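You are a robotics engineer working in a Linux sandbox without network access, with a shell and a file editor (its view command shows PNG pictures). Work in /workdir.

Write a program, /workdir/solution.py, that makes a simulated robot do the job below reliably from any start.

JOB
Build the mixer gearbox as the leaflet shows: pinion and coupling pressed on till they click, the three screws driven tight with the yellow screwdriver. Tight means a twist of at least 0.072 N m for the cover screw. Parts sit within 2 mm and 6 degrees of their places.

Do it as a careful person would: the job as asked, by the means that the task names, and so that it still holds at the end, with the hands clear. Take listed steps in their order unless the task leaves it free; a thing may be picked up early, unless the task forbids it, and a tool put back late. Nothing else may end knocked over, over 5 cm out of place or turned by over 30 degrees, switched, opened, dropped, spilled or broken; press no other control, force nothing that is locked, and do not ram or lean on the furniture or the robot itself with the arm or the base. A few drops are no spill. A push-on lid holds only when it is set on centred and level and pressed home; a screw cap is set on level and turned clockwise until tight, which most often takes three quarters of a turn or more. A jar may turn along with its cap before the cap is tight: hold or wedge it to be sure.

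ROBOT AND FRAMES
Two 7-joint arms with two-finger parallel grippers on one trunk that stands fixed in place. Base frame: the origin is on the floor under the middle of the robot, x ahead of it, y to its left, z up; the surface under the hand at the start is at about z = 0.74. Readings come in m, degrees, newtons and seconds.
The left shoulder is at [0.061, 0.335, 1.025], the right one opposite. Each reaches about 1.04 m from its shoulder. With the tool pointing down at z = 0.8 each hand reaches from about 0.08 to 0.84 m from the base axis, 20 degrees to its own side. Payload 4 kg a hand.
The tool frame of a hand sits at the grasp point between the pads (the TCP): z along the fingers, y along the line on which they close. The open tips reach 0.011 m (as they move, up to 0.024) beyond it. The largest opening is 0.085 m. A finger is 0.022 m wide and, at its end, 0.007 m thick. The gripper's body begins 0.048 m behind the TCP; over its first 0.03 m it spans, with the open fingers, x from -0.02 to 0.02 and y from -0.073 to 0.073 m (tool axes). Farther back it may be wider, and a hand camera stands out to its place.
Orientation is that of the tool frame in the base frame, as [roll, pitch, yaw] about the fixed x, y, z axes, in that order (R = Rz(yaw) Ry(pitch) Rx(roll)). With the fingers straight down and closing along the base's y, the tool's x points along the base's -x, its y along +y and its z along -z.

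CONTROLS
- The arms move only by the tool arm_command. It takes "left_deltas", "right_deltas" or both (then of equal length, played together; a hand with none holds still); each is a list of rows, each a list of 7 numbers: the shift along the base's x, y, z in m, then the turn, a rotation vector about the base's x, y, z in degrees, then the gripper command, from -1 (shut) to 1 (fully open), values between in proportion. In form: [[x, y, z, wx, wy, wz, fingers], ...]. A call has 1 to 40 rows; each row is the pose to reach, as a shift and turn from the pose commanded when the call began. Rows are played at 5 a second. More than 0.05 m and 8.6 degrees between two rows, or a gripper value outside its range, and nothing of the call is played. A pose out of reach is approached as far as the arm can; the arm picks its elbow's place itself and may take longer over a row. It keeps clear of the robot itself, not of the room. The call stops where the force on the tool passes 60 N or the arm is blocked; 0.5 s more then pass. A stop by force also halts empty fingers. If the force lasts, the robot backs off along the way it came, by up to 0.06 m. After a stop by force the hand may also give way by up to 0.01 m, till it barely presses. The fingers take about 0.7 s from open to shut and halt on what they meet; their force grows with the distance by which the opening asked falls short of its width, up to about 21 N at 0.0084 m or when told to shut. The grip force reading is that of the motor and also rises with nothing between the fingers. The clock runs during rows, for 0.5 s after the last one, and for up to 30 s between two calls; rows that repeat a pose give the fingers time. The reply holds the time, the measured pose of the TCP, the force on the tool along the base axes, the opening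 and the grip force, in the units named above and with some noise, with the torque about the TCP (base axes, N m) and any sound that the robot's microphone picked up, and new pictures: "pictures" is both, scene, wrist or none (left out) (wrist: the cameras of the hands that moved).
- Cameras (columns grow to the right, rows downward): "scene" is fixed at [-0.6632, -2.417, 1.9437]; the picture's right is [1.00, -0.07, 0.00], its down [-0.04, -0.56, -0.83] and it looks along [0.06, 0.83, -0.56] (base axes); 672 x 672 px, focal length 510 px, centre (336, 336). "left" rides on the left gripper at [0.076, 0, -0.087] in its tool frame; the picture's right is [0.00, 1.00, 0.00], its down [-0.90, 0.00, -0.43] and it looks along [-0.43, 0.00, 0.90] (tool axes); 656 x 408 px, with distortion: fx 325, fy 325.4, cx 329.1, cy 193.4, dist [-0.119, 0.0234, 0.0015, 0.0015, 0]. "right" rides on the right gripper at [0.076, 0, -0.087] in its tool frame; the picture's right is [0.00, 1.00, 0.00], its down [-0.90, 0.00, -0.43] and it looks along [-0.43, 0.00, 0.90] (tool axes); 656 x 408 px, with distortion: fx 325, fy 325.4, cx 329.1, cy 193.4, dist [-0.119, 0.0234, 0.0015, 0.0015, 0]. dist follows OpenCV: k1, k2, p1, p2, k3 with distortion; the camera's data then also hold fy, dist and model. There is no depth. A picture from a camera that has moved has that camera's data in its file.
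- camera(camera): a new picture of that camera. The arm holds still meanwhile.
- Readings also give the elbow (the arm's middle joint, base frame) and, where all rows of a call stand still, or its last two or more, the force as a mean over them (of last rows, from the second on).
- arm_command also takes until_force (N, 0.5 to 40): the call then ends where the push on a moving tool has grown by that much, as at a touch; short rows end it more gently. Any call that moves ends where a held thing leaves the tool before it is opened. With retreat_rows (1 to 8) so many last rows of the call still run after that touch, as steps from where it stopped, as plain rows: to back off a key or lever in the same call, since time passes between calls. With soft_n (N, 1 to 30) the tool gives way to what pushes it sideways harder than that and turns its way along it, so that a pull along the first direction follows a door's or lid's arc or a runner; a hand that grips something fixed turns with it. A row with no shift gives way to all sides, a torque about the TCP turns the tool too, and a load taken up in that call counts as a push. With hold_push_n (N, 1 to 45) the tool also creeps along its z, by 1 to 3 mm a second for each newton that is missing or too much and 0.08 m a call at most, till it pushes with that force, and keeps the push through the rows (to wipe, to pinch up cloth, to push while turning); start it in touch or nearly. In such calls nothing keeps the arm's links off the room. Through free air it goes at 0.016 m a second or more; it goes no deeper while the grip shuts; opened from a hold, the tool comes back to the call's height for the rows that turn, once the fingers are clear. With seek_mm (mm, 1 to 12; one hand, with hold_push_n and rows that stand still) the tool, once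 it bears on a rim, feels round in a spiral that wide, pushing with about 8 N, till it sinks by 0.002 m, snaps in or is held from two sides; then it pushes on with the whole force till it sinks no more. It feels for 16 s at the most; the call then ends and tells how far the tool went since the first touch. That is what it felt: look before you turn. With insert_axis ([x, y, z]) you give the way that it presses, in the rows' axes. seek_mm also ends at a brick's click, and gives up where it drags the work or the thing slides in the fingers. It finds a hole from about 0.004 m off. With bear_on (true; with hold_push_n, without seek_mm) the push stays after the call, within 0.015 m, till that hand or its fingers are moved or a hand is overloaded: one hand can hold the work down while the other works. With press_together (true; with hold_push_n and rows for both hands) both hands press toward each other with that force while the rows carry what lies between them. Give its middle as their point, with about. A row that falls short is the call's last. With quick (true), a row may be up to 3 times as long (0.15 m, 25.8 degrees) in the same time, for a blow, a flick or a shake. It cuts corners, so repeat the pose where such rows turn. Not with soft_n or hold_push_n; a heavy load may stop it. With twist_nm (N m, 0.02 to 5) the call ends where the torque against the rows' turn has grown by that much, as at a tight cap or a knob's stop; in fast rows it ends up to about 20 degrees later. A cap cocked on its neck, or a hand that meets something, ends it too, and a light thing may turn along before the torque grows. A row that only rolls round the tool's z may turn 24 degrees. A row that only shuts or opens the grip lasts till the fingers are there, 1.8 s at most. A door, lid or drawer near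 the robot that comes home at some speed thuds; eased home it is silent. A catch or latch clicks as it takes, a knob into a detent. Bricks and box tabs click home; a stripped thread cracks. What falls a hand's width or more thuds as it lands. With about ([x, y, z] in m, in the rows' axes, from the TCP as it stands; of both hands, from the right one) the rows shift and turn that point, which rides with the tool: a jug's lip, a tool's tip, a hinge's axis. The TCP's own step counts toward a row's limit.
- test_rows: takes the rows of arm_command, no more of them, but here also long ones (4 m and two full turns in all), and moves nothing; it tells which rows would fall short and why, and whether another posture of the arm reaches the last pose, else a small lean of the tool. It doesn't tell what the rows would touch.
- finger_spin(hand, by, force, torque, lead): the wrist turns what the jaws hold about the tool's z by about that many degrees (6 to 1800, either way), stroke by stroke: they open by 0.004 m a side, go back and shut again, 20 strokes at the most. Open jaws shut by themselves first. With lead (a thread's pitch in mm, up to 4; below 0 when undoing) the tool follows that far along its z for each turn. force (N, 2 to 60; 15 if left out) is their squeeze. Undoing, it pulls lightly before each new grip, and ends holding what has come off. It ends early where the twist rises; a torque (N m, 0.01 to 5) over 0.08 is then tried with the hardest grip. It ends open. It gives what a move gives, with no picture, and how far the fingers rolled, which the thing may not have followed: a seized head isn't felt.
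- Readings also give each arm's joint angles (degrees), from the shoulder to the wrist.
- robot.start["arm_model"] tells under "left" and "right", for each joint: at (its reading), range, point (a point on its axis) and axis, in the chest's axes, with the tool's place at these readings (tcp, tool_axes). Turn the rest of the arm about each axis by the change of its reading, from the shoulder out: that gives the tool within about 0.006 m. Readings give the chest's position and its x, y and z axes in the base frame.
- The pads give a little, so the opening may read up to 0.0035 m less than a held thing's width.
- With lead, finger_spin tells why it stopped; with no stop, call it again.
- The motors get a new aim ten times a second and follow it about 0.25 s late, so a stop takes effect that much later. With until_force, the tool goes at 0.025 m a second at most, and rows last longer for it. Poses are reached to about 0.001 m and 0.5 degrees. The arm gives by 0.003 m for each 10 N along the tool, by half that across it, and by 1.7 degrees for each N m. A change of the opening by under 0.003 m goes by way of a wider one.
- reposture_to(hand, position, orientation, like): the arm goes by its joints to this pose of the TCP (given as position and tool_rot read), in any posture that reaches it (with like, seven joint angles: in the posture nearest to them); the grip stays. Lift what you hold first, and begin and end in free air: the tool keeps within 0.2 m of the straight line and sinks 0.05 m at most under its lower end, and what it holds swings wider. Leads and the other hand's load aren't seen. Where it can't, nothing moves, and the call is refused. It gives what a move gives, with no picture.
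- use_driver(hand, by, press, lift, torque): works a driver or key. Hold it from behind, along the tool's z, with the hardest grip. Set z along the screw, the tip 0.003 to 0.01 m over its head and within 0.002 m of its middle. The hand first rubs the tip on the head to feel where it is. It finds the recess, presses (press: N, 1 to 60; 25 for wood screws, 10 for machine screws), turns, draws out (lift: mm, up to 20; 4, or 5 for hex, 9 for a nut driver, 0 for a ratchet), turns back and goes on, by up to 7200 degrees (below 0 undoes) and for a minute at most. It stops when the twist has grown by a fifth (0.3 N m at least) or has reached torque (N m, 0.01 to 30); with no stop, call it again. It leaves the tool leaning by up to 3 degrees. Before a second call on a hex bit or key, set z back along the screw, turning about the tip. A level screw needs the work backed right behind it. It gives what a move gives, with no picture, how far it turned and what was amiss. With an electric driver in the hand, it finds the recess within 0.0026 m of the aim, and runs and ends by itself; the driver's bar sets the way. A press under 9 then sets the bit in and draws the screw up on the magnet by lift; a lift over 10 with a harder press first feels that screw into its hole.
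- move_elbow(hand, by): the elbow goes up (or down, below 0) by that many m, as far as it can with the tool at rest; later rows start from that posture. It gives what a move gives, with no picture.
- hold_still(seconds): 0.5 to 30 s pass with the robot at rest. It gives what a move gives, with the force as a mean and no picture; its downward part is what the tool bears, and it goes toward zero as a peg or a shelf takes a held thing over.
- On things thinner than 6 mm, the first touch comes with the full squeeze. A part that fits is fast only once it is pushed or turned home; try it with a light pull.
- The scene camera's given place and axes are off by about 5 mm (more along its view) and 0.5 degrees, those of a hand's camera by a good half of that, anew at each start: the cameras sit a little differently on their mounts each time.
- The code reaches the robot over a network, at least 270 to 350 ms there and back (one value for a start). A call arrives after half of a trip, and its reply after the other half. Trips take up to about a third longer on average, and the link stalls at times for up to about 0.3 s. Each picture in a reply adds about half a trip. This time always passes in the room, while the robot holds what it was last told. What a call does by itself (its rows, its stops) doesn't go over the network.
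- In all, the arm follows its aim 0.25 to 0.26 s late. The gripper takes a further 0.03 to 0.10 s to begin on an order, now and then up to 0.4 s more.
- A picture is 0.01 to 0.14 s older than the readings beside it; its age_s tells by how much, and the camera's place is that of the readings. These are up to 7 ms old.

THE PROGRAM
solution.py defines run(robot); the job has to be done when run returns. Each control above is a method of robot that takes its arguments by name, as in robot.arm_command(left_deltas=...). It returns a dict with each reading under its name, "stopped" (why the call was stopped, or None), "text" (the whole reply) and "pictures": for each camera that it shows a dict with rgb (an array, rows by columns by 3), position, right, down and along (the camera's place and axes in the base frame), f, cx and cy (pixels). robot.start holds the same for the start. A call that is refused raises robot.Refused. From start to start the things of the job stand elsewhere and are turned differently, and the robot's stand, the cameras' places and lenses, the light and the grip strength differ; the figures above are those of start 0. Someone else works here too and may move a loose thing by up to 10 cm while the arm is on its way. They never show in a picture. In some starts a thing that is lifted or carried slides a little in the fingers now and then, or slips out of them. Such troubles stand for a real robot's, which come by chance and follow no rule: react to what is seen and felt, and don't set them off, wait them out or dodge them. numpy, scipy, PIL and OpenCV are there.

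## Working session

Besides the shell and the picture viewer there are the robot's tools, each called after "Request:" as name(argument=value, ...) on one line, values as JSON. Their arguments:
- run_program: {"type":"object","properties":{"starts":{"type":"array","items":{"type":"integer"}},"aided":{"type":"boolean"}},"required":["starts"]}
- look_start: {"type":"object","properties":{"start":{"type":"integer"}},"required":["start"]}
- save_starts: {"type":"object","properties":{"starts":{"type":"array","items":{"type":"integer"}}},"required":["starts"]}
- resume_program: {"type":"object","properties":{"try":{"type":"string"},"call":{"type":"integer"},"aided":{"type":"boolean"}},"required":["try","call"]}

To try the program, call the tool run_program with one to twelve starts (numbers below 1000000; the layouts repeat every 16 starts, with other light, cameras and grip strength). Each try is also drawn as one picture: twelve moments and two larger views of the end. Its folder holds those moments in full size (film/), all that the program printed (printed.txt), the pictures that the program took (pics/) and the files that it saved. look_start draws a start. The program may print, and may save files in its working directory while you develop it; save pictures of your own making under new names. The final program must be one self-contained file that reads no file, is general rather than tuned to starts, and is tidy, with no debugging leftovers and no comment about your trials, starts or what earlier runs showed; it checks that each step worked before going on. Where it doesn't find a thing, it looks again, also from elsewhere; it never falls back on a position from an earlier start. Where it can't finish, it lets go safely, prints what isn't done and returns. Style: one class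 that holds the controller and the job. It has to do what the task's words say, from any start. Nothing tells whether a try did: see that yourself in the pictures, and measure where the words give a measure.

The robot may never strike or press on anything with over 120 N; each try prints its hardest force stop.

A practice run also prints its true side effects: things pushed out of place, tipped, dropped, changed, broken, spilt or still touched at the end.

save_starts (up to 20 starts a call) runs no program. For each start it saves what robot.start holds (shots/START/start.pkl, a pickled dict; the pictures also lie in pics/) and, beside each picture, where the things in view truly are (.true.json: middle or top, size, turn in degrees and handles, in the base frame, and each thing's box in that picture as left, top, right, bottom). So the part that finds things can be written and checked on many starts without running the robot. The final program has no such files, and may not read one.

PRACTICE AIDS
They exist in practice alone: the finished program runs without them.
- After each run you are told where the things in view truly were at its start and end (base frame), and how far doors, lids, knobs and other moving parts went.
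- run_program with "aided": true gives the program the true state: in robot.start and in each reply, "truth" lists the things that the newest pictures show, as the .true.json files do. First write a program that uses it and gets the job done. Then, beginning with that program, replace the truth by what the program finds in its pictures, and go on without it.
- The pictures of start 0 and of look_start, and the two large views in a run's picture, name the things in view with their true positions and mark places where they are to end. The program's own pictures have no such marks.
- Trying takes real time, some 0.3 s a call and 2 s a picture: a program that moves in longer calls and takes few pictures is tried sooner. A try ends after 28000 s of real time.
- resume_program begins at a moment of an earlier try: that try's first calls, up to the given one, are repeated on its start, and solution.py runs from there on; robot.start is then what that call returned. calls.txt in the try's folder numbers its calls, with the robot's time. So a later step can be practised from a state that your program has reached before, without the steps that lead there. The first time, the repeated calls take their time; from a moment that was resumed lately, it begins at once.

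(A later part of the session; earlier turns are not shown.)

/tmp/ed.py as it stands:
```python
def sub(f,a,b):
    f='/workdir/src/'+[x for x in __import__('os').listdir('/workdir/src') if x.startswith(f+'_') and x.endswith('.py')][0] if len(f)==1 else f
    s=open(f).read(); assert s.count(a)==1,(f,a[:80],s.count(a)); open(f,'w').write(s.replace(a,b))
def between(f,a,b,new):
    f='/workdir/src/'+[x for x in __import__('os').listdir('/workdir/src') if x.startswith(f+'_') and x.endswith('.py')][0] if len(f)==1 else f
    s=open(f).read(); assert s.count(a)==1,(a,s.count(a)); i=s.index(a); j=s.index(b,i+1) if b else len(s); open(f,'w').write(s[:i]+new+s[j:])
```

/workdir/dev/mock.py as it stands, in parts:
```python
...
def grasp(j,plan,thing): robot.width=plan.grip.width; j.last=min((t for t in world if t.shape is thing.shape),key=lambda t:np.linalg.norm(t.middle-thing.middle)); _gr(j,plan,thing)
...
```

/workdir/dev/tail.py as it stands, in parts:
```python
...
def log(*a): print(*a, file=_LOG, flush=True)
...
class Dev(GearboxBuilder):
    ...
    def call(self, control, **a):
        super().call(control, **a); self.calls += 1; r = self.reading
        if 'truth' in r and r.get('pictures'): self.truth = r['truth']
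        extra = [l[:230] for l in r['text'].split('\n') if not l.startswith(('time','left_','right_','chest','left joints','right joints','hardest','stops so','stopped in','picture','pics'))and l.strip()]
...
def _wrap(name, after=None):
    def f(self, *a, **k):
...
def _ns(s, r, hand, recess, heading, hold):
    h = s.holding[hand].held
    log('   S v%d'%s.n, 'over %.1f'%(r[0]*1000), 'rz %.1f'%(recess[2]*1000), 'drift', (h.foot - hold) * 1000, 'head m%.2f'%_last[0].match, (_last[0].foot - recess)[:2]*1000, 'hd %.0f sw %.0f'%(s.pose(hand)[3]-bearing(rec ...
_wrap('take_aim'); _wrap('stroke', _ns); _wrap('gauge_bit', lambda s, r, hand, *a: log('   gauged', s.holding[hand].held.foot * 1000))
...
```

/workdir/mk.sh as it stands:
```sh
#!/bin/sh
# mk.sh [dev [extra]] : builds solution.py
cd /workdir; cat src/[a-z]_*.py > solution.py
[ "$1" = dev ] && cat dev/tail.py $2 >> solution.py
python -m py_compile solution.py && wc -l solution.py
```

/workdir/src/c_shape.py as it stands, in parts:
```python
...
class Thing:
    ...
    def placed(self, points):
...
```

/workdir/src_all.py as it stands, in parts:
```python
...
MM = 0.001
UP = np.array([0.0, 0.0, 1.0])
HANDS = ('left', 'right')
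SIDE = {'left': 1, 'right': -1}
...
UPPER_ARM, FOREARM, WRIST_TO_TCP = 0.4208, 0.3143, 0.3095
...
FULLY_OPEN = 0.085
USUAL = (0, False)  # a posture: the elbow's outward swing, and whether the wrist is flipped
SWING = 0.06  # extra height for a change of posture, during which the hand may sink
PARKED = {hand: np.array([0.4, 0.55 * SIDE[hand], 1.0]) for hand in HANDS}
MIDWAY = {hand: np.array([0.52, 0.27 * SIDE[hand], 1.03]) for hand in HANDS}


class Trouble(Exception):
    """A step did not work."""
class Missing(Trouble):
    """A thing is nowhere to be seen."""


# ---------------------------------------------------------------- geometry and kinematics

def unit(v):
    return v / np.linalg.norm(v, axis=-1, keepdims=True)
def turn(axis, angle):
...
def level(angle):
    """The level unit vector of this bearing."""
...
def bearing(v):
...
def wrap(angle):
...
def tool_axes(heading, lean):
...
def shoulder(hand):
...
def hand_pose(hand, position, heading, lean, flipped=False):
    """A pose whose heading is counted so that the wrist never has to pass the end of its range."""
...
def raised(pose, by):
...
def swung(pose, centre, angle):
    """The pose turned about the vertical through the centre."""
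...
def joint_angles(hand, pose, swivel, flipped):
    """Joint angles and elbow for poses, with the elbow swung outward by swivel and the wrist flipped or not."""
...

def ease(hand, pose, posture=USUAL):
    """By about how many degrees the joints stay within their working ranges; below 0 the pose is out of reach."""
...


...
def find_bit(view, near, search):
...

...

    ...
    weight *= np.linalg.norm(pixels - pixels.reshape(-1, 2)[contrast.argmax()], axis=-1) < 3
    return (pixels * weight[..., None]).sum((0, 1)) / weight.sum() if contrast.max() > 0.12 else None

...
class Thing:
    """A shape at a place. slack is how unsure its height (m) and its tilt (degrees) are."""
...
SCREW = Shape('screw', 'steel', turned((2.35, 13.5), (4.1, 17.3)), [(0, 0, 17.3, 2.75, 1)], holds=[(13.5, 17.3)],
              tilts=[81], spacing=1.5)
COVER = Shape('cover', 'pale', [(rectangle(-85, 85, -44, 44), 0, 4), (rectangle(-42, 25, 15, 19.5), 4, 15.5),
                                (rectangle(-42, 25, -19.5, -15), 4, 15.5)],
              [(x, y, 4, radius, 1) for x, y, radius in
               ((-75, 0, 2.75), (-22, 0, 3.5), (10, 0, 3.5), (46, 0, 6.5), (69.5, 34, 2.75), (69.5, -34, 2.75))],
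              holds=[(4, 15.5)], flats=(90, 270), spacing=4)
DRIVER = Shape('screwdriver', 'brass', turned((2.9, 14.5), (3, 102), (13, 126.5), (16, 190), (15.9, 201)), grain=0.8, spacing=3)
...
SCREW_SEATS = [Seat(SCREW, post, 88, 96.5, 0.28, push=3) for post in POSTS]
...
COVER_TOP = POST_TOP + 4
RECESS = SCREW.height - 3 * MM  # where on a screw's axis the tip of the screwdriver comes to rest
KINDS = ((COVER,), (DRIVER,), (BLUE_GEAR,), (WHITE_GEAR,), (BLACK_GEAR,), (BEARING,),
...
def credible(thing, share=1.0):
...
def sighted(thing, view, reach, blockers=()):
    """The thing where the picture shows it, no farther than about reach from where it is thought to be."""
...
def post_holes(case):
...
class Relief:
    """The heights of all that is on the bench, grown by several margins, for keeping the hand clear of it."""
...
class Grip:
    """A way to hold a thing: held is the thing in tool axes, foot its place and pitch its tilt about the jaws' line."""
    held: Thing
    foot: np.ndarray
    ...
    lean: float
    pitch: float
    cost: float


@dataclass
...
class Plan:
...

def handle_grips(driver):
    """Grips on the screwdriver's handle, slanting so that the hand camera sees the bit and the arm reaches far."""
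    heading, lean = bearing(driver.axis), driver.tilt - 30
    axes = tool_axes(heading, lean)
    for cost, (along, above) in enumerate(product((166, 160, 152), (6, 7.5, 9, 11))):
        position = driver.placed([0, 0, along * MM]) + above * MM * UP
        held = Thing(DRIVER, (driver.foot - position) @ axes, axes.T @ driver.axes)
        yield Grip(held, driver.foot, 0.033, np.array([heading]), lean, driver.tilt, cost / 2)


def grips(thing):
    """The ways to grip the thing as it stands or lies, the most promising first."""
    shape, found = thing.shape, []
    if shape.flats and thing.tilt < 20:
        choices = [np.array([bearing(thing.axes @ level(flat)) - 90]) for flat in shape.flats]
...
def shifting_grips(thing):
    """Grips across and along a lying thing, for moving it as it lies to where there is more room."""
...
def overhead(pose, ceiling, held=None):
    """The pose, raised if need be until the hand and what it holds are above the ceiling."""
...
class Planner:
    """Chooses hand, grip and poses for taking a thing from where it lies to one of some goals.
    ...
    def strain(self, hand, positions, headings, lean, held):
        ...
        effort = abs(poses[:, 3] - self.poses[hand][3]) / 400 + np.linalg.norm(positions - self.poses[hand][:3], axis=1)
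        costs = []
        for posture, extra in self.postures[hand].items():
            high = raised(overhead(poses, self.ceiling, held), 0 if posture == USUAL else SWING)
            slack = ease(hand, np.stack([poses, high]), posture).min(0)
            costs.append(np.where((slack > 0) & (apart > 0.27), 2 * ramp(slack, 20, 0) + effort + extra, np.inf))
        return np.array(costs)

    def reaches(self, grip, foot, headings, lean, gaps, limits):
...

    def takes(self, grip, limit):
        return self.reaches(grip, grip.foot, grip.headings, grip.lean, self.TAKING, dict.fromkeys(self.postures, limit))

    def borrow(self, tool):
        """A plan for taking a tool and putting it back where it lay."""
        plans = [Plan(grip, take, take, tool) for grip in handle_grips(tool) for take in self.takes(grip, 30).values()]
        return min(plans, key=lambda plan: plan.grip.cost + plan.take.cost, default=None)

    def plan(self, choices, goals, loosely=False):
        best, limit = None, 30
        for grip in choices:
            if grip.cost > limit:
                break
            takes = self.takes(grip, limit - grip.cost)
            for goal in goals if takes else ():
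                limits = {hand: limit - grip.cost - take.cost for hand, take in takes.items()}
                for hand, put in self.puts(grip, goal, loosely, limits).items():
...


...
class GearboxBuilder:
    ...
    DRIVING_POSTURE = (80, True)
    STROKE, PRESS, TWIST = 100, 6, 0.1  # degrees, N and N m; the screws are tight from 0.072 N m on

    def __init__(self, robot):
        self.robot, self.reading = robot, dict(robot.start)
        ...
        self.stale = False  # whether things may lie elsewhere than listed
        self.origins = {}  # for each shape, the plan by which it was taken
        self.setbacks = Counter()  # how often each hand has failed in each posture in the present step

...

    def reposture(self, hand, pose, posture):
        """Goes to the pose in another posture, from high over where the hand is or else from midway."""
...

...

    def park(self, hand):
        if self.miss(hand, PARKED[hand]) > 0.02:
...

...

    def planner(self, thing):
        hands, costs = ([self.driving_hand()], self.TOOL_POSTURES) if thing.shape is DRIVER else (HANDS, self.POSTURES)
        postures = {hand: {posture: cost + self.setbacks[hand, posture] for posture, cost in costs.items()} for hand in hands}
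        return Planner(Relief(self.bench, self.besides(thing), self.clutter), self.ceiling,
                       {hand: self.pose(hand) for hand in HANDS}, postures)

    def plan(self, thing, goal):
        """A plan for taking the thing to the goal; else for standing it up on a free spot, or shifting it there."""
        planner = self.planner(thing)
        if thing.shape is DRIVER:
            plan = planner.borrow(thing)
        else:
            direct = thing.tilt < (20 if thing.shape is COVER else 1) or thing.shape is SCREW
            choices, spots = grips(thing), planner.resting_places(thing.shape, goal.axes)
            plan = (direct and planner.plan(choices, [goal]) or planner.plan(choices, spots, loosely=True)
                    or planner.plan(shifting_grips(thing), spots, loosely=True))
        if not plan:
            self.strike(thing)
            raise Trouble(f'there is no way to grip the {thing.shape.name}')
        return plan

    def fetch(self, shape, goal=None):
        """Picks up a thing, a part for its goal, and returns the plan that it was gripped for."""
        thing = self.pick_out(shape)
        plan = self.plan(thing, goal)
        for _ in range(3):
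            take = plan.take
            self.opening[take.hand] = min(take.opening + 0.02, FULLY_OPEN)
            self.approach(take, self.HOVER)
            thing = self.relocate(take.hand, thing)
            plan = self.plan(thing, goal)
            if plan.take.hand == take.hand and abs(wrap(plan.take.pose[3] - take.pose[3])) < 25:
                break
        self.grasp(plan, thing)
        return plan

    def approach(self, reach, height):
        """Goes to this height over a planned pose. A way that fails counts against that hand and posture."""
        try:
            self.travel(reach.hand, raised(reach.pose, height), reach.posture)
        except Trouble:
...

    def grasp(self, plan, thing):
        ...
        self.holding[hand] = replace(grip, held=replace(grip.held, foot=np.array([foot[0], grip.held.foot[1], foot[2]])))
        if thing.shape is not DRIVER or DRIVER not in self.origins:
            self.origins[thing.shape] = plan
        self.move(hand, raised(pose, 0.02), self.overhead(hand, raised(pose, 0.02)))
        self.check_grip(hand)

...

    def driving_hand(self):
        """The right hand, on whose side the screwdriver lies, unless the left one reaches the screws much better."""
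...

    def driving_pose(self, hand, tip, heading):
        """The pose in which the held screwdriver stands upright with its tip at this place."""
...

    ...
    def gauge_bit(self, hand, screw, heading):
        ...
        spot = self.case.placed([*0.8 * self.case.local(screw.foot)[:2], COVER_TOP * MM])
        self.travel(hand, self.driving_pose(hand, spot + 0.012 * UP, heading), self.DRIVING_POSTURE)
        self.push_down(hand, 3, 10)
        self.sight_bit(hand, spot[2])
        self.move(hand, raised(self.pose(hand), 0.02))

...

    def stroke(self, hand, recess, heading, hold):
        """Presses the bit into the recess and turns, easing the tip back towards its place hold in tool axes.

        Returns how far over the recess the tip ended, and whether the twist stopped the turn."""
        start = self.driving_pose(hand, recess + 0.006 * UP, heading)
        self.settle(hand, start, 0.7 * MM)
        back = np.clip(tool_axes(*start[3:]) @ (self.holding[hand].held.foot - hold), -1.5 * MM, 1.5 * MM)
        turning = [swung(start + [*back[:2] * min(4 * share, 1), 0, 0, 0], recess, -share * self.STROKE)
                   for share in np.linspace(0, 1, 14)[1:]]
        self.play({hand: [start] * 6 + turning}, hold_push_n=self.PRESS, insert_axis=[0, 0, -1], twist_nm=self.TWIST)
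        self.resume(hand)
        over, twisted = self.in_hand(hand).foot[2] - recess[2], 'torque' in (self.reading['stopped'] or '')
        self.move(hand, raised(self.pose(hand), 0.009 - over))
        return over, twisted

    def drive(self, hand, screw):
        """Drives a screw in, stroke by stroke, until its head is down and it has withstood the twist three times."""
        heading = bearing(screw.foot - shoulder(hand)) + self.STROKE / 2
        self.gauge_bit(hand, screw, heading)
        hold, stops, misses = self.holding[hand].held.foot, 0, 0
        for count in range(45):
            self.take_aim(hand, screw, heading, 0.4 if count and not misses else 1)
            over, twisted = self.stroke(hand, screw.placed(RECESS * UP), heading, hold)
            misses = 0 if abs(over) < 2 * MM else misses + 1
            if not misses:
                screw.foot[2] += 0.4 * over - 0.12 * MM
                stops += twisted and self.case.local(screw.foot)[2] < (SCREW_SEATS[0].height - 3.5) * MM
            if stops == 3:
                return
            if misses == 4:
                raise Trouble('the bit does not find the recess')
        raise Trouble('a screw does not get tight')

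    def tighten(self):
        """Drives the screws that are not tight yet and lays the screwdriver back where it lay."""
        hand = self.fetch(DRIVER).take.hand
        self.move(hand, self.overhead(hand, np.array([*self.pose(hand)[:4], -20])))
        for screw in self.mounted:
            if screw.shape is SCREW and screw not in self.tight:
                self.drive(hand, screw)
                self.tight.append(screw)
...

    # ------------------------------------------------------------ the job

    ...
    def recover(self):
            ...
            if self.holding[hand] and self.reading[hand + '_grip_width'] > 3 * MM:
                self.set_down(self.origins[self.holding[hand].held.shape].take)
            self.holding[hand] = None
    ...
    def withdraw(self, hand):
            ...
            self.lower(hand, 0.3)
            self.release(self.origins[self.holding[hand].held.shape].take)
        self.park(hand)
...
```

```bash
cd /workdir; cat > /tmp/e1.py <<'E'
exec(open('/tmp/ed.py').read())
sub('a','''def ease(hand, pose, posture=USUAL):''','''def hand_frame(hand, q):
    """The TCP and the tool's rotation at these joint angles."""
    side = SIDE[hand]
    upper = Rotation.from_euler('ZY', [-side * q[0], q[1]], degrees=True)
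    fore = upper * Rotation.from_euler('ZY', [side * q[2], q[3]], degrees=True)
    tool = fore * Rotation.from_euler('ZYZ', [side * q[4], q[5], side * q[6] + 180], degrees=True)
    return shoulder(hand) + upper.apply(UPPER_ARM * UP) + fore.apply(FOREARM * UP) + tool.apply(WRIST_TO_TCP * UP), tool


def ease(hand, pose, posture=USUAL):''')
E
python /tmp/e1.py; cat > /tmp/v5.py <<'E'
exec(open('/workdir/dev/off.py').read())
rng=np.random.default_rng(0)
for h in HANDS:
    p=hand_pose(h,np.array([.5,.1,.9]),120,30); q=joint_angles(h,p,30,True)[0]; a,R=hand_frame(h,q); print(a,np.abs(R.as_matrix()-tool_axes(*p[3:])).max())
    for P in ((.42,.3,1.11),(.45,.32,1.1),(.5,.3,1.1)): print(P,joint_angles(h,hand_pose(h,np.array(P)*[1,SIDE[h],1],180,0),15,False))
HIGH=np.array([-20,14,-20,72.])
print(hand_frame('left',[*HIGH,0,94,0]))
def sample(h,drv):
    while 1:
        po=[USUAL,(0,True),(45,True),(45,False),(80,True)][rng.integers(5)]
        p=hand_pose(h,np.array([rng.uniform(.3,.8),rng.uniform(-.45,.45),.78]),rng.uniform(0,360),rng.uniform(-35,90 if not drv else 60))
        p=raised(overhead(p,.884,drv),SWING)
        if ease(h,p,po)>0: return joint_angles(h,p,*po)[0]
box=np.array([(x,y,z) for x,y,z in ((.011,.03,.024),(-.011,.03,.024),(.011,-.03,.024),(-.011,-.03,.024),(.1,0,-.07),(-.052,0,-.15),(0,.073,-.06),(0,-.073,-.06),(.083,0,-.15))])
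for drv in (None,Thing(DRIVER,np.array([.077,0,.148]),turn([0,1,0],210))):
  pts=box if not drv else np.vstack([box,drv.foot]); out=[]
  for i in range(300):
    h=HANDS[i%2]; q=sample(h,drv); Q=np.linspace(q,[*HIGH,*q[4:]],12)
    W=np.array([(f:=hand_frame(h,k))[0]+f[1].apply(pts) for k in Q]); out.append((W[...,2].min(),W[W[...,2]<1.03][:,0].max()-W[0][:,0].max() if (W[...,2]<1.03).any() else 0))
  print(np.percentile(out,[0,1,5,50,95,100],axis=0).T)
E
python /tmp/v5.py
```

```text
[0.5 0.1 0.9] 4.440892098500626e-16
(0.42, 0.3, 1.11) (array([-43.9991,  11.5114, -61.2183,  87.7038,  10.0898,  86.7469, -17.3037]), array([0.1204, 0.3933, 1.4373]))
(0.45, 0.32, 1.1) (array([-34.6221,  14.2808, -48.3692,  84.7273,  10.6543,  85.7492, -13.6515]), array([0.1454, 0.394 , 1.4328]))
(0.5, 0.3, 1.1) (array([-18.5886,  20.0111, -34.771 ,  75.3704,  11.2607,  88.0135, -14.9253]), array([0.1965, 0.3809, 1.4204]))
[0.5 0.1 0.9] 3.3306690738754696e-16
(0.42, 0.3, 1.11) (array([-43.9991,  11.5114, -61.2183,  87.7038,  10.0898,  86.7469, -17.3037]), array([ 0.1204, -0.3933,  1.4373]))
(0.45, 0.32, 1.1) (array([-34.6221,  14.2808, -48.3692,  84.7273,  10.6543,  85.7492, -13.6515]), array([ 0.1454, -0.394 ,  1.4328]))
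(0.5, 0.3, 1.1) (array([-18.5886,  20.0111, -34.771 ,  75.3704,  11.2607,  88.0135, -14.9253]), array([ 0.1965, -0.3809,  1.4204]))
(array([0.4735, 0.3494, 1.1512]), Rotation.from_matrix(array([[ 0.9998,  0.0095,  0.015 ],
                            [ 0.0108, -0.9965, -0.0826],
                            [ 0.0142,  0.0827, -0.9965]])))
[[ 0.8583  0.8813  0.9315  0.944   0.9542  0.9632]
 [-0.046  -0.0237 -0.0058  0.0423  0.1826  0.2886]]
[[ 0.7983  0.8377  0.9016  0.9455  0.9469  0.948 ]
 [-0.1857 -0.1629 -0.0876  0.0231  0.236   0.3239]]
```

```bash
cd /workdir; cat > /tmp/e2.py <<'E'
exec(open('/tmp/ed.py').read())
sub('b','contrast.max() > 0.12','contrast.max() > 0.06')
sub('a','''MIDWAY = {hand: np.array([0.52, 0.27 * SIDE[hand], 1.03]) for hand in HANDS}
''','''MIDWAY = {hand: np.array([0.52, 0.27 * SIDE[hand], 1.03]) for hand in HANDS}
ARM_HIGH = (-20, 14, -20, 72)  # the first four joints' angles at which the hand can swing round freely
''')
sub('a','''    """A thing is nowhere to be seen."""
''','''    """A thing is nowhere to be seen."""


class Crowded(Trouble):
    """There is no way to grip a thing where it lies."""
''')
sub('f','''    """A way to hold a thing: held is the thing in tool axes, foot its place and pitch its tilt about the jaws' line."""
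''','''    """A way to hold a thing: held is the thing in tool axes, foot its place, pitch its tilt about the jaws' line
    and skew the extra gap that each finger needs where the thing lies aslant between them."""
''')
sub('f','''    pitch: float
    cost: float
''','''    pitch: float
    cost: float
    skew: float = 0
''')
between('f','''def handle_grips(driver):''','''def grips(thing):''','''def handle_grips(driver):
    """Grips on the screwdriver's handle, slanting so that the hand camera sees the bit and the arm reaches far.
    Some come from a little to one side and turn it as the jaws close."""
    for aside, along, above in product((0, -6, 6, -12, 12), (166, 160, 152), (6, 7.5, 9, 11)):
        point = driver.placed([0, 0, along * MM])
        foot, lying = point + turn(UP, aside) @ (driver.foot - point), turn(UP, aside) @ driver.axes
        heading, lean = bearing(driver.axis) + aside, driver.tilt - 30
        axes = tool_axes(heading, lean)
        held = Thing(DRIVER, (foot - point - above * MM * UP) @ axes, axes.T @ lying)
        cost = abs(aside) + (166 - along) / 4 + above / 3
        yield Grip(held, foot, 0.033, np.array([heading]), lean, driver.tilt, cost, abs(aside) * MM / 2)


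''')
sub('f','''        costs = []
        for posture, extra in self.postures[hand].items():
            high = raised(overhead(poses, self.ceiling, held), 0 if posture == USUAL else SWING)
            slack = ease(hand, np.stack([poses, high]), posture).min(0)
''','''        ends, costs = np.stack([poses, overhead(poses, self.ceiling, held)]), []
        for posture, extra in self.postures[hand].items():
            slack = ease(hand, ends, posture).min(0)
''')
between('f','''    def takes(self, grip, limit):''','''    def plan(self, choices''','''    def takes(self, grip, limit):
        gaps = {gap + grip.skew: cost for gap, cost in self.TAKING.items()}
        return self.reaches(grip, grip.foot, grip.headings, grip.lean, gaps, dict.fromkeys(self.postures, limit))

    def borrow(self, tool, home):
        """A plan for taking a tool and laying it down at its home, or failing that where it lies now."""
        plans = []
        for grip, back in zip(handle_grips(tool), handle_grips(home)):
            for hand, take in self.takes(grip, 30).items():
                put = self.takes(back, 30).get(hand)
                rest = back if put else grip
                goal = Thing(tool.shape, rest.foot, tool_axes(rest.headings[0], rest.lean) @ rest.held.axes)
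                plans.append((not put, grip.cost + take.cost, Plan(grip, take, put or take, goal)))
        return min(plans, key=lambda entry: entry[:2])[2] if plans else None

''')
sub('g','''        self.origins = {}  # for each shape, the plan by which it was taken
''','''        self.taken_at = {}  # for each hand, where it took what it holds
        self.driver_home = None
''')
between('g','''    def reposture(self, hand, pose, posture):''','''    def park(self, hand):''','''    def swing(self, hand, joints, floor=0):
        """Goes by the joints to these angles, with the TCP no lower than the floor. Tells whether the arm could."""
        (x, y, z), rotation = hand_frame(hand, joints)
        try:
            self.call('reposture_to', hand=hand, position=[float(x), float(y), float(max(z, floor))],
                      orientation=rotation.as_euler('xyz', degrees=True).tolist(), like=joints.tolist())
        except Trouble:
            return False
        return True

    def swing_high(self, hand, joints):
        """Swings to these angles in short stages, turning the wrist while the arm is held high."""
        start, load = self.joints(hand), self.holding[hand]
        stops = np.array([start, [*ARM_HIGH, *start[4:]], [*ARM_HIGH, *joints[4:]], joints])
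        stages = [q for a, b in zip(stops, stops[1:]) for q in np.linspace(a, b, int(abs(b - a).max() / 40) + 2)[1:]]
        for stage in stages[:-1]:
            self.swing(hand, stage, self.ceiling + 0.18 + (np.linalg.norm(load.held.foot) if load else 0))
        return self.swing(hand, joints)

    def gateway(self, hand, pose, posture):
        """A pose high over this one, drawn in or stood up as far as the posture needs."""
        inward = np.array([*level(bearing(shoulder(hand) - pose[:3])), 0, 0])
        poses = [raised(self.overhead(hand, (pose + pull * inward) * [1, 1, 1, 1, share]), SWING)
                 for pull, share in product(np.arange(0, 0.25, 0.04), (1, 0.75, 0.5))]
        return max(poses, key=lambda pose: min(ease(hand, pose, posture), 6))

    def reposture(self, hand, pose, posture):
        """Goes to the pose in another posture; where it can't, the arm ends midway in its usual one."""
        self.move(hand, raised(self.overhead(hand, self.pose(hand)), SWING))
        joints = joint_angles(hand, pose, *posture)[0]
        arrived = self.swing(hand, joints) or self.swing_high(hand, joints)
        if not arrived:
            self.swing_high(hand, joint_angles(hand, hand_pose(hand, MIDWAY[hand] + 0.1 * UP, 180, 0), *USUAL)[0])
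        self.posture[hand], self.heading[hand] = posture if arrived else USUAL, pose[3]
        self.resume(hand)
        if not arrived:
            raise Trouble('the arm cannot change its posture')

    def tidy_posture(self, hand):
        """Brings the arm back to its usual posture if it has drifted from it. Tells whether it had."""
        q = self.joints(hand)
        drifted = self.posture[hand] != USUAL or q[1] < 0 or q[5] < 0 or abs(q[4]) > 120 or abs(self.swivel(hand)) > 65
        if drifted:
            self.reposture(hand, self.gateway(hand, hand_pose(hand, MIDWAY[hand], 180, 0), (15, False)), (15, False))
            self.posture[hand] = USUAL
            self.resume(hand)
        return drifted

    def travel(self, hand, pose, posture=USUAL):
        """Takes the hand to the pose over the top of everything, with the other one out of the way."""
        self.park(HANDS[hand == 'left'])
        here = self.pose(hand)
        if posture != USUAL:
            pose = pose + [0, 0, 0, 360 * round((here[3] - pose[3]) / 360), 0]
        way, above = pose - here, self.overhead(hand, pose)
        if posture == self.posture[hand] and np.hypot(*way[:2]) < 0.012 and np.hypot(*way[3:]) < 6:
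            self.move(hand, pose)
            return
        if posture != USUAL:
            self.reposture(hand, self.gateway(hand, pose, posture), posture)
            self.move(hand, above)
        else:
            self.tidy_posture(hand)
            self.move(hand, self.overhead(hand, self.pose(hand)), above)
            if self.tidy_posture(hand):
                self.move(hand, above)
        if self.miss(hand, above) > 0.01:
            raise Trouble('the place is out of reach')
        self.move(hand, pose)

''')
sub('a','''MIDWAY = {hand: np.array([0.52, 0.27 * SIDE[hand], 1.03])''','''MIDWAY = {hand: np.array([0.52, 0.27 * SIDE[hand], 0.97])''')
sub('g','''MIDWAY[hand] + 0.1 * UP''','''MIDWAY[hand] + 0.16 * UP''')
between('g','''    def planner(self, thing):''','''    def approach(self, reach''','''    def planner(self, thing):
        hands, costs = (self.driving_hands(), self.TOOL_POSTURES) if thing.shape is DRIVER else (dict.fromkeys(HANDS, 0), self.POSTURES)
        postures = {hand: {posture: extra + cost + self.setbacks[hand, posture] for posture, cost in costs.items()}
                    for hand, extra in hands.items()}
        return Planner(Relief(self.bench, self.besides(thing), self.clutter), self.ceiling,
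                       {hand: self.pose(hand) for hand in HANDS}, postures)

    def plan(self, thing, goal):
        """A plan for taking the thing to the goal; else for standing it up on a free spot, or shifting it there."""
        planner = self.planner(thing)
        if thing.shape is DRIVER:
            plan = planner.borrow(thing, self.driver_home or thing)
        else:
            direct = goal and (thing.tilt < (20 if thing.shape is COVER else 1) or thing.shape is SCREW)
            choices, spots = grips(thing), planner.resting_places(thing.shape, self.case.axes)
            plan = (direct and planner.plan(choices, [goal]) or planner.plan(choices, spots, loosely=True)
                    or planner.plan(shifting_grips(thing), spots, loosely=True))
        if not plan:
            self.strike(thing)
            raise Crowded(f'there is no way to grip the {thing.shape.name}')
        return plan

    def fetch(self, shape, goal=None):
        """Picks up a thing, a part for its goal, and returns the plan that it was gripped for."""
        thing = self.pick_out(shape)
        try:
            return self.pick_up(thing, goal)
        except Crowded:
            self.make_room(thing)
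            raise

    def make_room(self, thing):
        """Moves the nearest small part from beside the thing to a free spot."""
        def gap(other):
            return np.linalg.norm(thing.placed(thing.shape.corners) - other.middle, axis=1).min() - other.shape.radius

        neighbours = [other for other in self.loose if other.shape not in (COVER, DRIVER, SCREW) and gap(other) < 0.045]
        if neighbours:
            self.loose.append(thing)
            self.set_down(self.pick_up(min(neighbours, key=gap), None).put)

    def pick_up(self, thing, goal):
        plan = self.plan(thing, goal)
        for _ in range(3):
            take = plan.take
            self.opening[take.hand] = min(take.opening + 0.02, FULLY_OPEN)
            self.approach(take, self.HOVER)
            thing = self.relocate(take.hand, thing)
            plan = self.plan(thing, goal)
            if plan.take.hand == take.hand and abs(wrap(plan.take.pose[3] - take.pose[3])) < 25:
                break
        self.grasp(plan, thing)
        return plan

''')
sub('g','''        if thing.shape is not DRIVER or DRIVER not in self.origins:
            self.origins[thing.shape] = plan
''','''        self.taken_at[hand] = take
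        if thing.shape is DRIVER:
            self.driver_home = self.driver_home or thing
''')
between('g','''    def driving_hand(self):''','''    def driving_pose(''','''    def driving_hands(self):
        """The hands that reach the screws well, each with its cost: the screwdriver lies ready for the right one."""
        reach = {hand: np.hypot(*(post_holes(self.case) - shoulder(hand))[:, :2].T).max() for hand in HANDS}
        return {hand: cost for hand, cost in zip(HANDS, (8, 0)) if reach[hand] <= max(0.765, min(reach.values()))}

''')
between('g','''    def stroke(self, hand''','''    # ------------------------------------------------------------ the job''','''    def stroke(self, hand, recess, heading, hold):
        """Presses the bit into the recess and turns, easing the tip back towards its place hold in tool axes.

        Returns how far over the recess the tip ended, and whether the twist stopped the turn."""
        start = self.driving_pose(hand, recess + 0.006 * UP, heading)
        self.settle(hand, start, 0.7 * MM)
        drift = tool_axes(0, start[4]) @ (self.holding[hand].held.foot - hold)
        back = turn(UP, heading) @ np.clip(drift, -self.EASING, self.EASING)
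        turning = [swung(start + [*back * min(2 * share, 1), 0, 0], recess, -share * self.STROKE)
                   for share in np.linspace(0, 1, 15)[1:]]
        self.play({hand: [start] * 6 + turning}, hold_push_n=self.PRESS, insert_axis=[0, 0, -1], twist_nm=self.TWIST)
        self.resume(hand)
        over, twisted = self.in_hand(hand).foot[2] - recess[2], 'torque' in (self.reading['stopped'] or '')
        self.move(hand, raised(self.pose(hand), max(0.009 - over, 0.009)))
        return over, twisted

    def drive(self, hand, screw, hold):
        """Drives a screw in, stroke by stroke, until its head is down and it has withstood the twist three times.

        Where a stroke ends at an unexpected height, the tip is gauged anew and the next stroke measures the screw."""
        heading = bearing(screw.foot - shoulder(hand)) + self.STROKE / 2
        highest = self.goal(SCREW_SEATS[0]).foot[2]
        lowest, stops, gauged = highest - SCREW_TRAVEL, 0, False
        for _ in range(50):
            if not gauged:
                self.gauge_bit(hand, screw, heading)
            self.take_aim(hand, screw, heading, 0.4 if gauged else 1)
            over, twisted = self.stroke(hand, screw.placed(RECESS * UP), heading, hold)
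            height = screw.foot[2] + over
            screw.foot[2] = np.clip(screw.foot[2] + (0.4 if gauged else 1) * over - 0.15 * MM, lowest, highest)
            gauged = abs(over) < 2 * MM
            stops = stops + 1 if twisted and abs(height - lowest) < 2.5 * MM else 0
            if stops == 3:
                return
        raise Trouble('a screw does not get tight')

    def tighten(self):
        """Drives the screws that are not tight yet and lays the screwdriver back where it lay."""
        plan = self.fetch(DRIVER)
        hand = plan.take.hand
        self.move(hand, self.overhead(hand, np.array([*self.pose(hand)[:4], -20])))
        for screw in self.mounted:
            if screw.shape is SCREW and screw not in self.tight:
                self.drive(hand, screw, plan.grip.held.foot)
                self.tight.append(screw)
        self.set_down(plan.put)
        self.opening[hand] = FULLY_OPEN
        driver = sighted(plan.goal, self.look_at(hand, plan.goal.middle, 0.26, 180, 25), 0.02, self.fixed())
        if not credible(driver):
            raise Trouble('the screwdriver is not back at its place')
        self.loose.append(driver)
        return True

''')
sub('g','''are tight from 0.072 N m on
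''','''are tight from 0.072 N m on
    EASING = np.array([6, 1.5, 0]) * MM  # how far a stroke may ease the screwdriver back: along the pads and across them
''')
sub('g','''self.set_down(self.origins[self.holding[hand].held.shape].take)''','''self.set_down(self.taken_at[hand])''')
sub('g','''self.release(self.origins[self.holding[hand].held.shape].take)''','''self.release(self.taken_at[hand])''')
sub('d','''RECESS = ''','''SCREW_TRAVEL = 5 * MM  # from where a screw stands in its hole to where its head bears on the cover
RECESS = ''')
E
python /tmp/e2.py; grep -n "origins\|driving_hand\b" src/*.py dev/*.py; grep -n "class Thing" -B3 -A45 src/c_shape.py; cat dev/mock.py | head -70
```

```text
dev/mock.py:54:    if put is j.origins[t.shape].put and t.shape is not DRIVER: j.last.foot=j.origins[t.shape].goal.foot; j.last.axes=np.eye(3)
74-
75-
76-@dataclass(eq=False)
77:class Thing:
78-    """A shape at a place. slack is how unsure its height (m) and its tilt (degrees) are."""
79-    shape: Shape
80-    foot: np.ndarray
81-    axes: np.ndarray
82-    slack: tuple = (0.01 * MM, 0.01)
83-    match: float = 0.0
84-    evidence: float = 0.0
85-
86-    @property
87-    def axis(self):
88-        return self.axes[:, 2]
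89-
90-    @property
91-    def tilt(self):
92-        return np.degrees(np.arccos(np.clip(self.axis[2], -1, 1)))
93-
94-    @property
95-    def middle(self):
96-        return self.foot + self.axis * self.shape.height / 2
97-
98-    def placed(self, points):
99-        return self.foot + np.asarray(points) @ self.axes.T
100-
101-    def local(self, points):
102-        return (np.asarray(points) - self.foot) @ self.axes
103-
104-    def moved(self, shift, rotation=np.eye(3)):
105-        return replace(self, foot=self.middle + shift + rotation @ (self.foot - self.middle), axes=rotation @ self.axes)
106-
107-    def outline(self, view, blockers=()):
108-        """Its visible edge points in the room and in the picture, with their normals and lengths in pixels."""
109-        points, tangents = self.shape.edges(self.local(view.place))
110-        points, tangents = self.placed(points), tangents @ self.axes.T
111-        shown = view.sees(points)
112-        sight = unit(view.place - self.middle)
113-        for other in blockers:
114-            offset = other.middle - self.middle
115-            if np.linalg.norm(offset - sight * max(offset @ sight, 0)) < self.shape.extent + other.shape.extent:
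116-                shown &= ~other.shape.hides(other.local(points), other.local(view.place))
117-        points, pixels = points[shown], view.project(points[shown])
118-        steps = view.project(points + tangents[shown]) - pixels
119-        lengths = np.linalg.norm(steps, axis=1) + 1e-9
120-        normals = steps[:, ::-1] * [1, -1] / lengths[:, None]
121-        return points, pixels, normals, lengths * np.maximum(view.counts(pixels, normals), 0.3)
122-
"""Kinematic dry run to catch slips in the code paths (no physics, pictures are canned)."""
import sys; sys.path.insert(0,'/tmp'); sys.path.insert(0,'/workdir/dev')
import os,pickle,random,numpy as np
os.makedirs('/tmp/mock',exist_ok=True); os.chdir('/tmp/mock')
import t5; s=int(sys.argv[1]); d,vs,sv,T,case0,B0=t5.prep(s); F0=t5.found(d)
exec(open('/workdir/solution.py').read())
pickle.dump=lambda *a:None; _dump=None
start=pickle.load(open(f'/workdir/shots/{s}/start.pkl','rb')); NAME={q.name:q for k in KINDS for q in k}
class Robot:
    class Refused(Exception): pass
    def __init__(s): s.start=start; s.r=dict(start); s.job=None; s.n=0
    def put(s,h,p,A,posture=USUAL):
        s.r[h+'_position']=list(p); s.r[h+'_tool_rot']=list(Rotation.from_matrix(A).as_euler('xyz',degrees=True))
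        hd=bearing(A[:,1])-90; pose=np.array([*p,hd,np.degrees(np.arctan2(-A[:,2]@level(hd),-A[2,2]))]); q,e=joint_angles(h,pose,*posture)
        s.r[h+'_joint angles']=list(q); s.r[h+'_elbow']=e
    def out(s,**k): s.r.update(stopped=None,text='snap'); s.r.update(k); return s.r
    def arm_command(s,**k):
        stop=None
        for h in HANDS:
            if h+'_deltas' in k:
                R=np.array(k[h+'_deltas']); assert len(R)<=40; D=np.diff(np.vstack([np.zeros(7),R]),axis=0)
                Q=Rotation.from_rotvec(np.vstack([np.zeros(3),R[:,3:6]]),degrees=True)
                assert np.linalg.norm(D[:,:3],axis=1).max()<=.05 and np.degrees((Q[1:]*Q[:-1].inv()).magnitude()).max()<8.6 and abs(R[:,6]).max()<=1,R
                p,A=s.job.measured(h); p=p+R[-1,:3]; A=Q[-1].as_matrix()@A
                if 'hold_push_n' in k:
                    if 'twist_nm' in k: p[2]-=.0062; s.n+=1; stop='the torque grew' if s.n%26>22 else None
                    elif s.job.holding[h].held.shape is DRIVER: p[2]-=.012
                    else: p[2]-=.06
                s.put(h,p,A,s.job.posture[h]); s.r[h+'_grip_width']=(R[-1,6]+1)*.0425 or s.width*(random.random()>.04)
        return s.out(stopped=stop)
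    def camera(s,camera): return s.out()
    def move_elbow(s,**k): return s.out()
    def reposture_to(s,hand,position,orientation,like):
        if random.random()<.2: raise s.Refused('no')
        s.put(hand,position,Rotation.from_euler('xyz',orientation,degrees=True).as_matrix(),(15,like[5]<0)); return s.out()
robot=Robot(); job=robot.job=Dev(robot)
mk=lambda t:Thing(NAME[t.shape.name],t.foot,t.axes,t.slack,.6,9)
def fb(): job.case=Thing(CASE,case0.foot,case0.axes); job.views=[job.view('left')]; job.bench=Bench(Thing(BOARD,B0.board.foot,B0.board.axes),job.views); job.bench.table_edge=-.2
job.find_bench=fb
world=[mk(t) for t in F0]
Bench.find=lambda b,w,v,f:[replace(t) for t in world if t.shape in w]; Bench.clutter=lambda *a:np.zeros((0,3)); Bench.fixture=lambda *a:False
Bench.locate=lambda b,sh,spot,*a:replace(min((t for t in world if t.shape is sh),key=lambda t:np.linalg.norm(t.middle-spot)))
rated=lambda t,*a:replace(t,match=0)
_sighted=lambda t,*a:replace(t,match=.6 if random.random()>.1 else 0,evidence=9); find_bit=lambda v,near,r:near
_v=Dev.view
def view(j,h):
    p,A=j.measured(h); pic=dict(start['pictures'][h]); pic.update(position=p+A@CAMERA_PLACE,right=A[:,1],along=A@unit(CAMERA_ALONG),down=np.cross(A@unit(CAMERA_ALONG),A[:,1]))
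    j.reading['pictures']={h:pic}; return _v(j,h)
Dev.view=view
_gr=Dev.grasp; _sd=Dev.set_down
def grasp(j,plan,thing): robot.width=plan.grip.width; j.last=min((t for t in world if t.shape is thing.shape),key=lambda t:np.linalg.norm(t.middle-thing.middle)); _gr(j,plan,thing)
def sd(j,put):
    t=j.in_hand(put.hand); _sd(j,put)
    if put is j.origins[t.shape].put and t.shape is not DRIVER: j.last.foot=j.origins[t.shape].goal.foot; j.last.axes=np.eye(3)
_in=Dev.inspect
def ins(j,*a): _in(j,*a); world.remove(j.last)
Dev.grasp=grasp; Dev.set_down=sd; Dev.inspect=ins
job.build()
```

```bash
cd /workdir; cat > /tmp/e3.py <<'E'
exec(open('/tmp/ed.py').read())
sub('g','twisted and abs(height - lowest) < 2.5 * MM','twisted and height < lowest + 2.5 * MM')
sub('g','''        self.move(hand, raised(self.pose(hand), max(0.009 - over, 0.009)))
        return over, twisted
''','''        lifted = raised(self.pose(hand), max(0.014 - over, 0.012))
        returning = [swung(lifted, recess, angle) for angle in np.linspace(0, start[3] - lifted[3], 15)]
        if not self.play({hand: self.path(hand, [lifted]) + returning}):
            raise Trouble('the move was stopped: ' + self.reading['stopped'])
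        return over, twisted
''')
sub('g','''        self.travel(hand, self.driving_pose(hand, spot + 0.012 * UP, heading), self.DRIVING_POSTURE)
''','''        self.move(hand, self.driving_pose(hand, spot + 0.02 * UP, heading))
''')
sub('g','''        self.push_down(hand, 3, 10)
''','''        self.push_down(hand, 3, 14)
''')
sub('g','''        highest = self.goal(SCREW_SEATS[0]).foot[2]
''','''        self.travel(hand, self.driving_pose(hand, screw.foot + 0.035 * UP, heading), self.DRIVING_POSTURE)
        highest = self.goal(SCREW_SEATS[0]).foot[2]
''')
sub('/workdir/dev/mock.py','''    if put is j.origins[t.shape].put and t.shape is not DRIVER: j.last.foot=j.origins[t.shape].goal.foot; j.last.axes=np.eye(3)''','''    if put is j.lastplan.put and t.shape is not DRIVER: j.last.foot=j.lastplan.goal.foot; j.last.axes=np.eye(3)''')
sub('/workdir/dev/mock.py','def grasp(j,plan,thing): ','def grasp(j,plan,thing): j.lastplan=plan; ')
sub('/workdir/dev/mock.py',"if 'twist_nm' in k: p[2]-=.0062;","if 'twist_nm' in k: p[2]-=.0065;")
sub('/workdir/dev/mock.py',"DRIVER: p[2]-=.012","DRIVER: p[2]-=.02")
sub('/workdir/dev/tail.py','''        super().call(control, **a); self.calls += 1; r = self.reading
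''','''        try: super().call(control, **a)
        except Trouble as e:
            log('  ?? refused', str(e)[:140], np.round(self.joints(a.get('hand', 'right'))).astype(int), np.round(a.get('like', [0])).astype(int)); raise
        self.calls += 1; r = self.reading
''')
open('/workdir/dev/tail.py','a').write('''_wrap('make_room', lambda s, r, t: log('   made room for', t.shape.name)); _wrap('swing_high', lambda s, r, *a: log('   swung high', r))
''')
sub('/workdir/dev/tail.py',"'hd %.0f sw %.0f'%(s.pose(hand)[3]-bearing(recess-shoulder(hand)), s.swivel(hand))","'sw %.0f'%s.swivel(hand)")
E
python /tmp/e3.py; ./mk.sh dev; (python dev/mock.py 9 | tail -20; grep -c . /tmp/mock/log.txt; grep "TIGHT\|Trace\|Error\|swung\|room\|grasp r\|grasp l" /tmp/mock/log.txt | cut -c1-150 | tail -32)
```

```text
1853 solution.py
Trouble: there is no way to grip the screw.
Trouble: there is no way to grip the screw.
Trouble: there is no way to grip the screw.
Trouble: there is no way to grip the screw.
Trouble: there is no way to grip the screw.
Trouble: there is no way to grip the screw.
Trouble: there is no way to grip the screw.
Trouble: there is no way to grip the screw.
Trouble: there is no way to grip the screw.
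Trouble: there is no way to grip the screw.
Trouble: there is no way to grip the screw.
Not done: mounting the screw, driving the screws tight, mounting the coupling.
109
   grasp r304/0 w 11.9/11.9 open 26 held [-0.   0.  34.3] plan [-0.   0.  34.3] q [ 55  37   0  78   0  65 125]
   grasp l230/0 w 43.6/43.6 open 58 held [ 9.  -0.  24.8] plan [ 9.  -0.  24.8] q [ 50  23   0 103   0  54 -51]
   grasp r126/0 w 43.6/43.6 open 58 held [ 0.  0. 24.] plan [ 0.  0. 24.] q [ 53  44   0  66   0  70 -53]
   grasp r156/5 w 47.6/47.6 open 62 held [-1.1 -0.  27.4] plan [-1.1 -0.  27.4] q [ 64  56   0  41   2  78 -24]
   grasp l210/0 w 53.6/53.6 open 68 held [-0.   0.  35.3] plan [-0.   0.  35.3] q [ 21  43   0  66   0  71 -31]
   grasp l141/0 w 12.3/12.3 open 26 held [ 0.  -0.  28.6] plan [ 0.  -0.  28.6] q [ 1 26  0 99  0 55 39]
   grasp l191/0 w 12.1/12.1 open 26 held [ 0.  -0.  27.1] plan [ 0.  -0.  27.1] q [ 31  30   0  93   0  57 -11]
   grasp l151/0 w 28.0/28.0 open 42 held [-0.   0.  26.7] plan [-0.   0.  26.7] q [12 46  0 61  0 72 28]
   grasp r162/0 w 39.0/39.0 open 53 held [-0.1 -0.  28.4] plan [-0.1 -0.  28.4] q [ 13  40   0  74   0  66 -17]
   grasp r142/0 w 8.2/8.2 open 22 held [ 0.   0.  35.7] plan [ 0.   0.  35.7] q [ 38  22   0 104   0  54 -38]
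   made room for screw
   grasp r141/0 w 8.2/8.2 open 22 held [ 0.   0.  35.7] plan [ 0.   0.  35.7] q [ 39  27   0  97   0  57 -39]
   made room for screw
   made room for screw
   made room for screw
   made room for screw
   made room for screw
   made room for screw
   made room for screw
   made room for screw
   made room for screw
   made room for screw
```

```bash
cd /workdir; grep stock /tmp/mock/log.txt | tail -2 | cut -c1-300; grep "stock\|grasp.*w [89]\.\|studied.*screw" runs/023_start9/log.txt | head -8 | cut -c1-300; (python dev/mock.py 6 | tail -8; grep "TIGHT\|Trace\|Error\|swung\|room\|True)" /tmp/mock/log.txt | cut -c1-150 | tail -22)
```

```text
stock river(-129,-265)t86_9 pling(-84,-235)9 screw(-192,-185)t76_9
stock river(-129,-265)t86_9 pling(-84,-235)9 screw(-192,-185)t76_9
stock cover(60,-215)t8_33 river(-130,-266)t86_14  gear(-168,277)14  gear(-207,10)t21_11  gear(65,129)18 aring(110,209)21 inion(-174,107)8  bush(-36,323)10  bush(-76,89)10 pling(-84,-236)14 screw(-128,-54)6 screw(-152,-81)6 screw(-192,-179)3
stock cover(60,-215)t8_33 river(-130,-266)t86_14  gear(-168,277)14  gear(-207,10)t21_11  gear(65,129)18 aring(110,209)21  bush(-36,323)10  bush(-76,89)10 pling(-84,-236)14 screw(-128,-54)6 screw(-152,-81)6 inion(-142,41)9 screw(-192,-179)3
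stock cover(60,-215)t8_33 river(-130,-266)t86_14  gear(-168,277)14  gear(65,129)18 aring(110,209)21  bush(-36,323)10  bush(-76,89)10 pling(-84,-236)14 screw(-128,-54)6 screw(-152,-81)6  gear(-103,10)15 screw(-192,-179)3
   grasp r171/0 w 9.2/8.2 open 22 held [-0.9  0.  35.7] plan [ 0.   0.  35.7] q [43 26  7 98 -3 56 -4]
   grasp r182/0 w 8.8/8.2 open 22 held [ 0.9 -0.  34.1] plan [ 0.  -0.  35.7] q [ 41  22   5 104  -2  54   5]
   studied v60 screw at [-192.3 -179.1] was e2.9 t0: m0.36 e5.6 err [0.6 0.7 0.7] tilt 0/0 
   studied v64 screw at [-192.6 -178.9] was e5.6 t0: m0.36 e5.5 err [0.6 0.7 0.7] tilt 0/0 
   grasp r151/-15 w 8.7/8.2 open 22 held [11.3 -0.  38.3] plan [11.5 -0.  36.2] q [ 49  23  36 108 -18  68  -5]
Trouble: the screwdriver is not in the fingers as it should be.
Trouble: the screwdriver is not in the fingers as it should be.
Trouble: the screwdriver is not in the fingers as it should be.
Trouble: the arm cannot change its posture.
Trouble: the arm cannot change its posture.
Trouble: the screwdriver is not in the fingers as it should be.
Trouble: the arm cannot change its posture.
Not done: driving the screws tight, mounting the coupling.
   swung high True
   set down r85/56(0, True) [ 560.1 -299.8  777.9]
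   grasp r85/56(0, True) w 33.0/33.0 open 47 held [ 76.8  -0.  147.9] plan [ 76.8  -0.  147.9] q [  30   53    0   76 -134  -89   42]
   set down r85/56(0, True) [ 560.1 -299.8  777.9]
   swung high True
   set down r85/56(0, True) [ 560.1 -299.8  777.9]
   swung high True
   swung high True
   grasp r85/56(0, True) w 33.0/33.0 open 47 held [ 76.8  -0.  147.9] plan [ 76.8  -0.  147.9] q [  30   53    0   76 -134  -89   42]
TIGHT t0 rt116 #842
   swung high False
   swung high True
   swung high False
   swung high True
   swung high True
   grasp r85/56(20, True) w 33.0/33.0 open 47 held [ 76.8  -0.  147.9] plan [ 76.8  -0.  147.9] q [  18   55  -25   76 -121 -100   34]
   set down r85/56(20, True) [ 560.1 -299.8  777.9]
   grasp r85/56(20, True) w 33.0/33.0 open 47 held [ 76.8  -0.  147.9] plan [ 76.8  -0.  147.9] q [  18   55  -25   76 -121 -100   34]
   swung high False
   swung high True
   set down r85/56(20, True) [ 560.1 -299.8  777.9]
   swung high True
```

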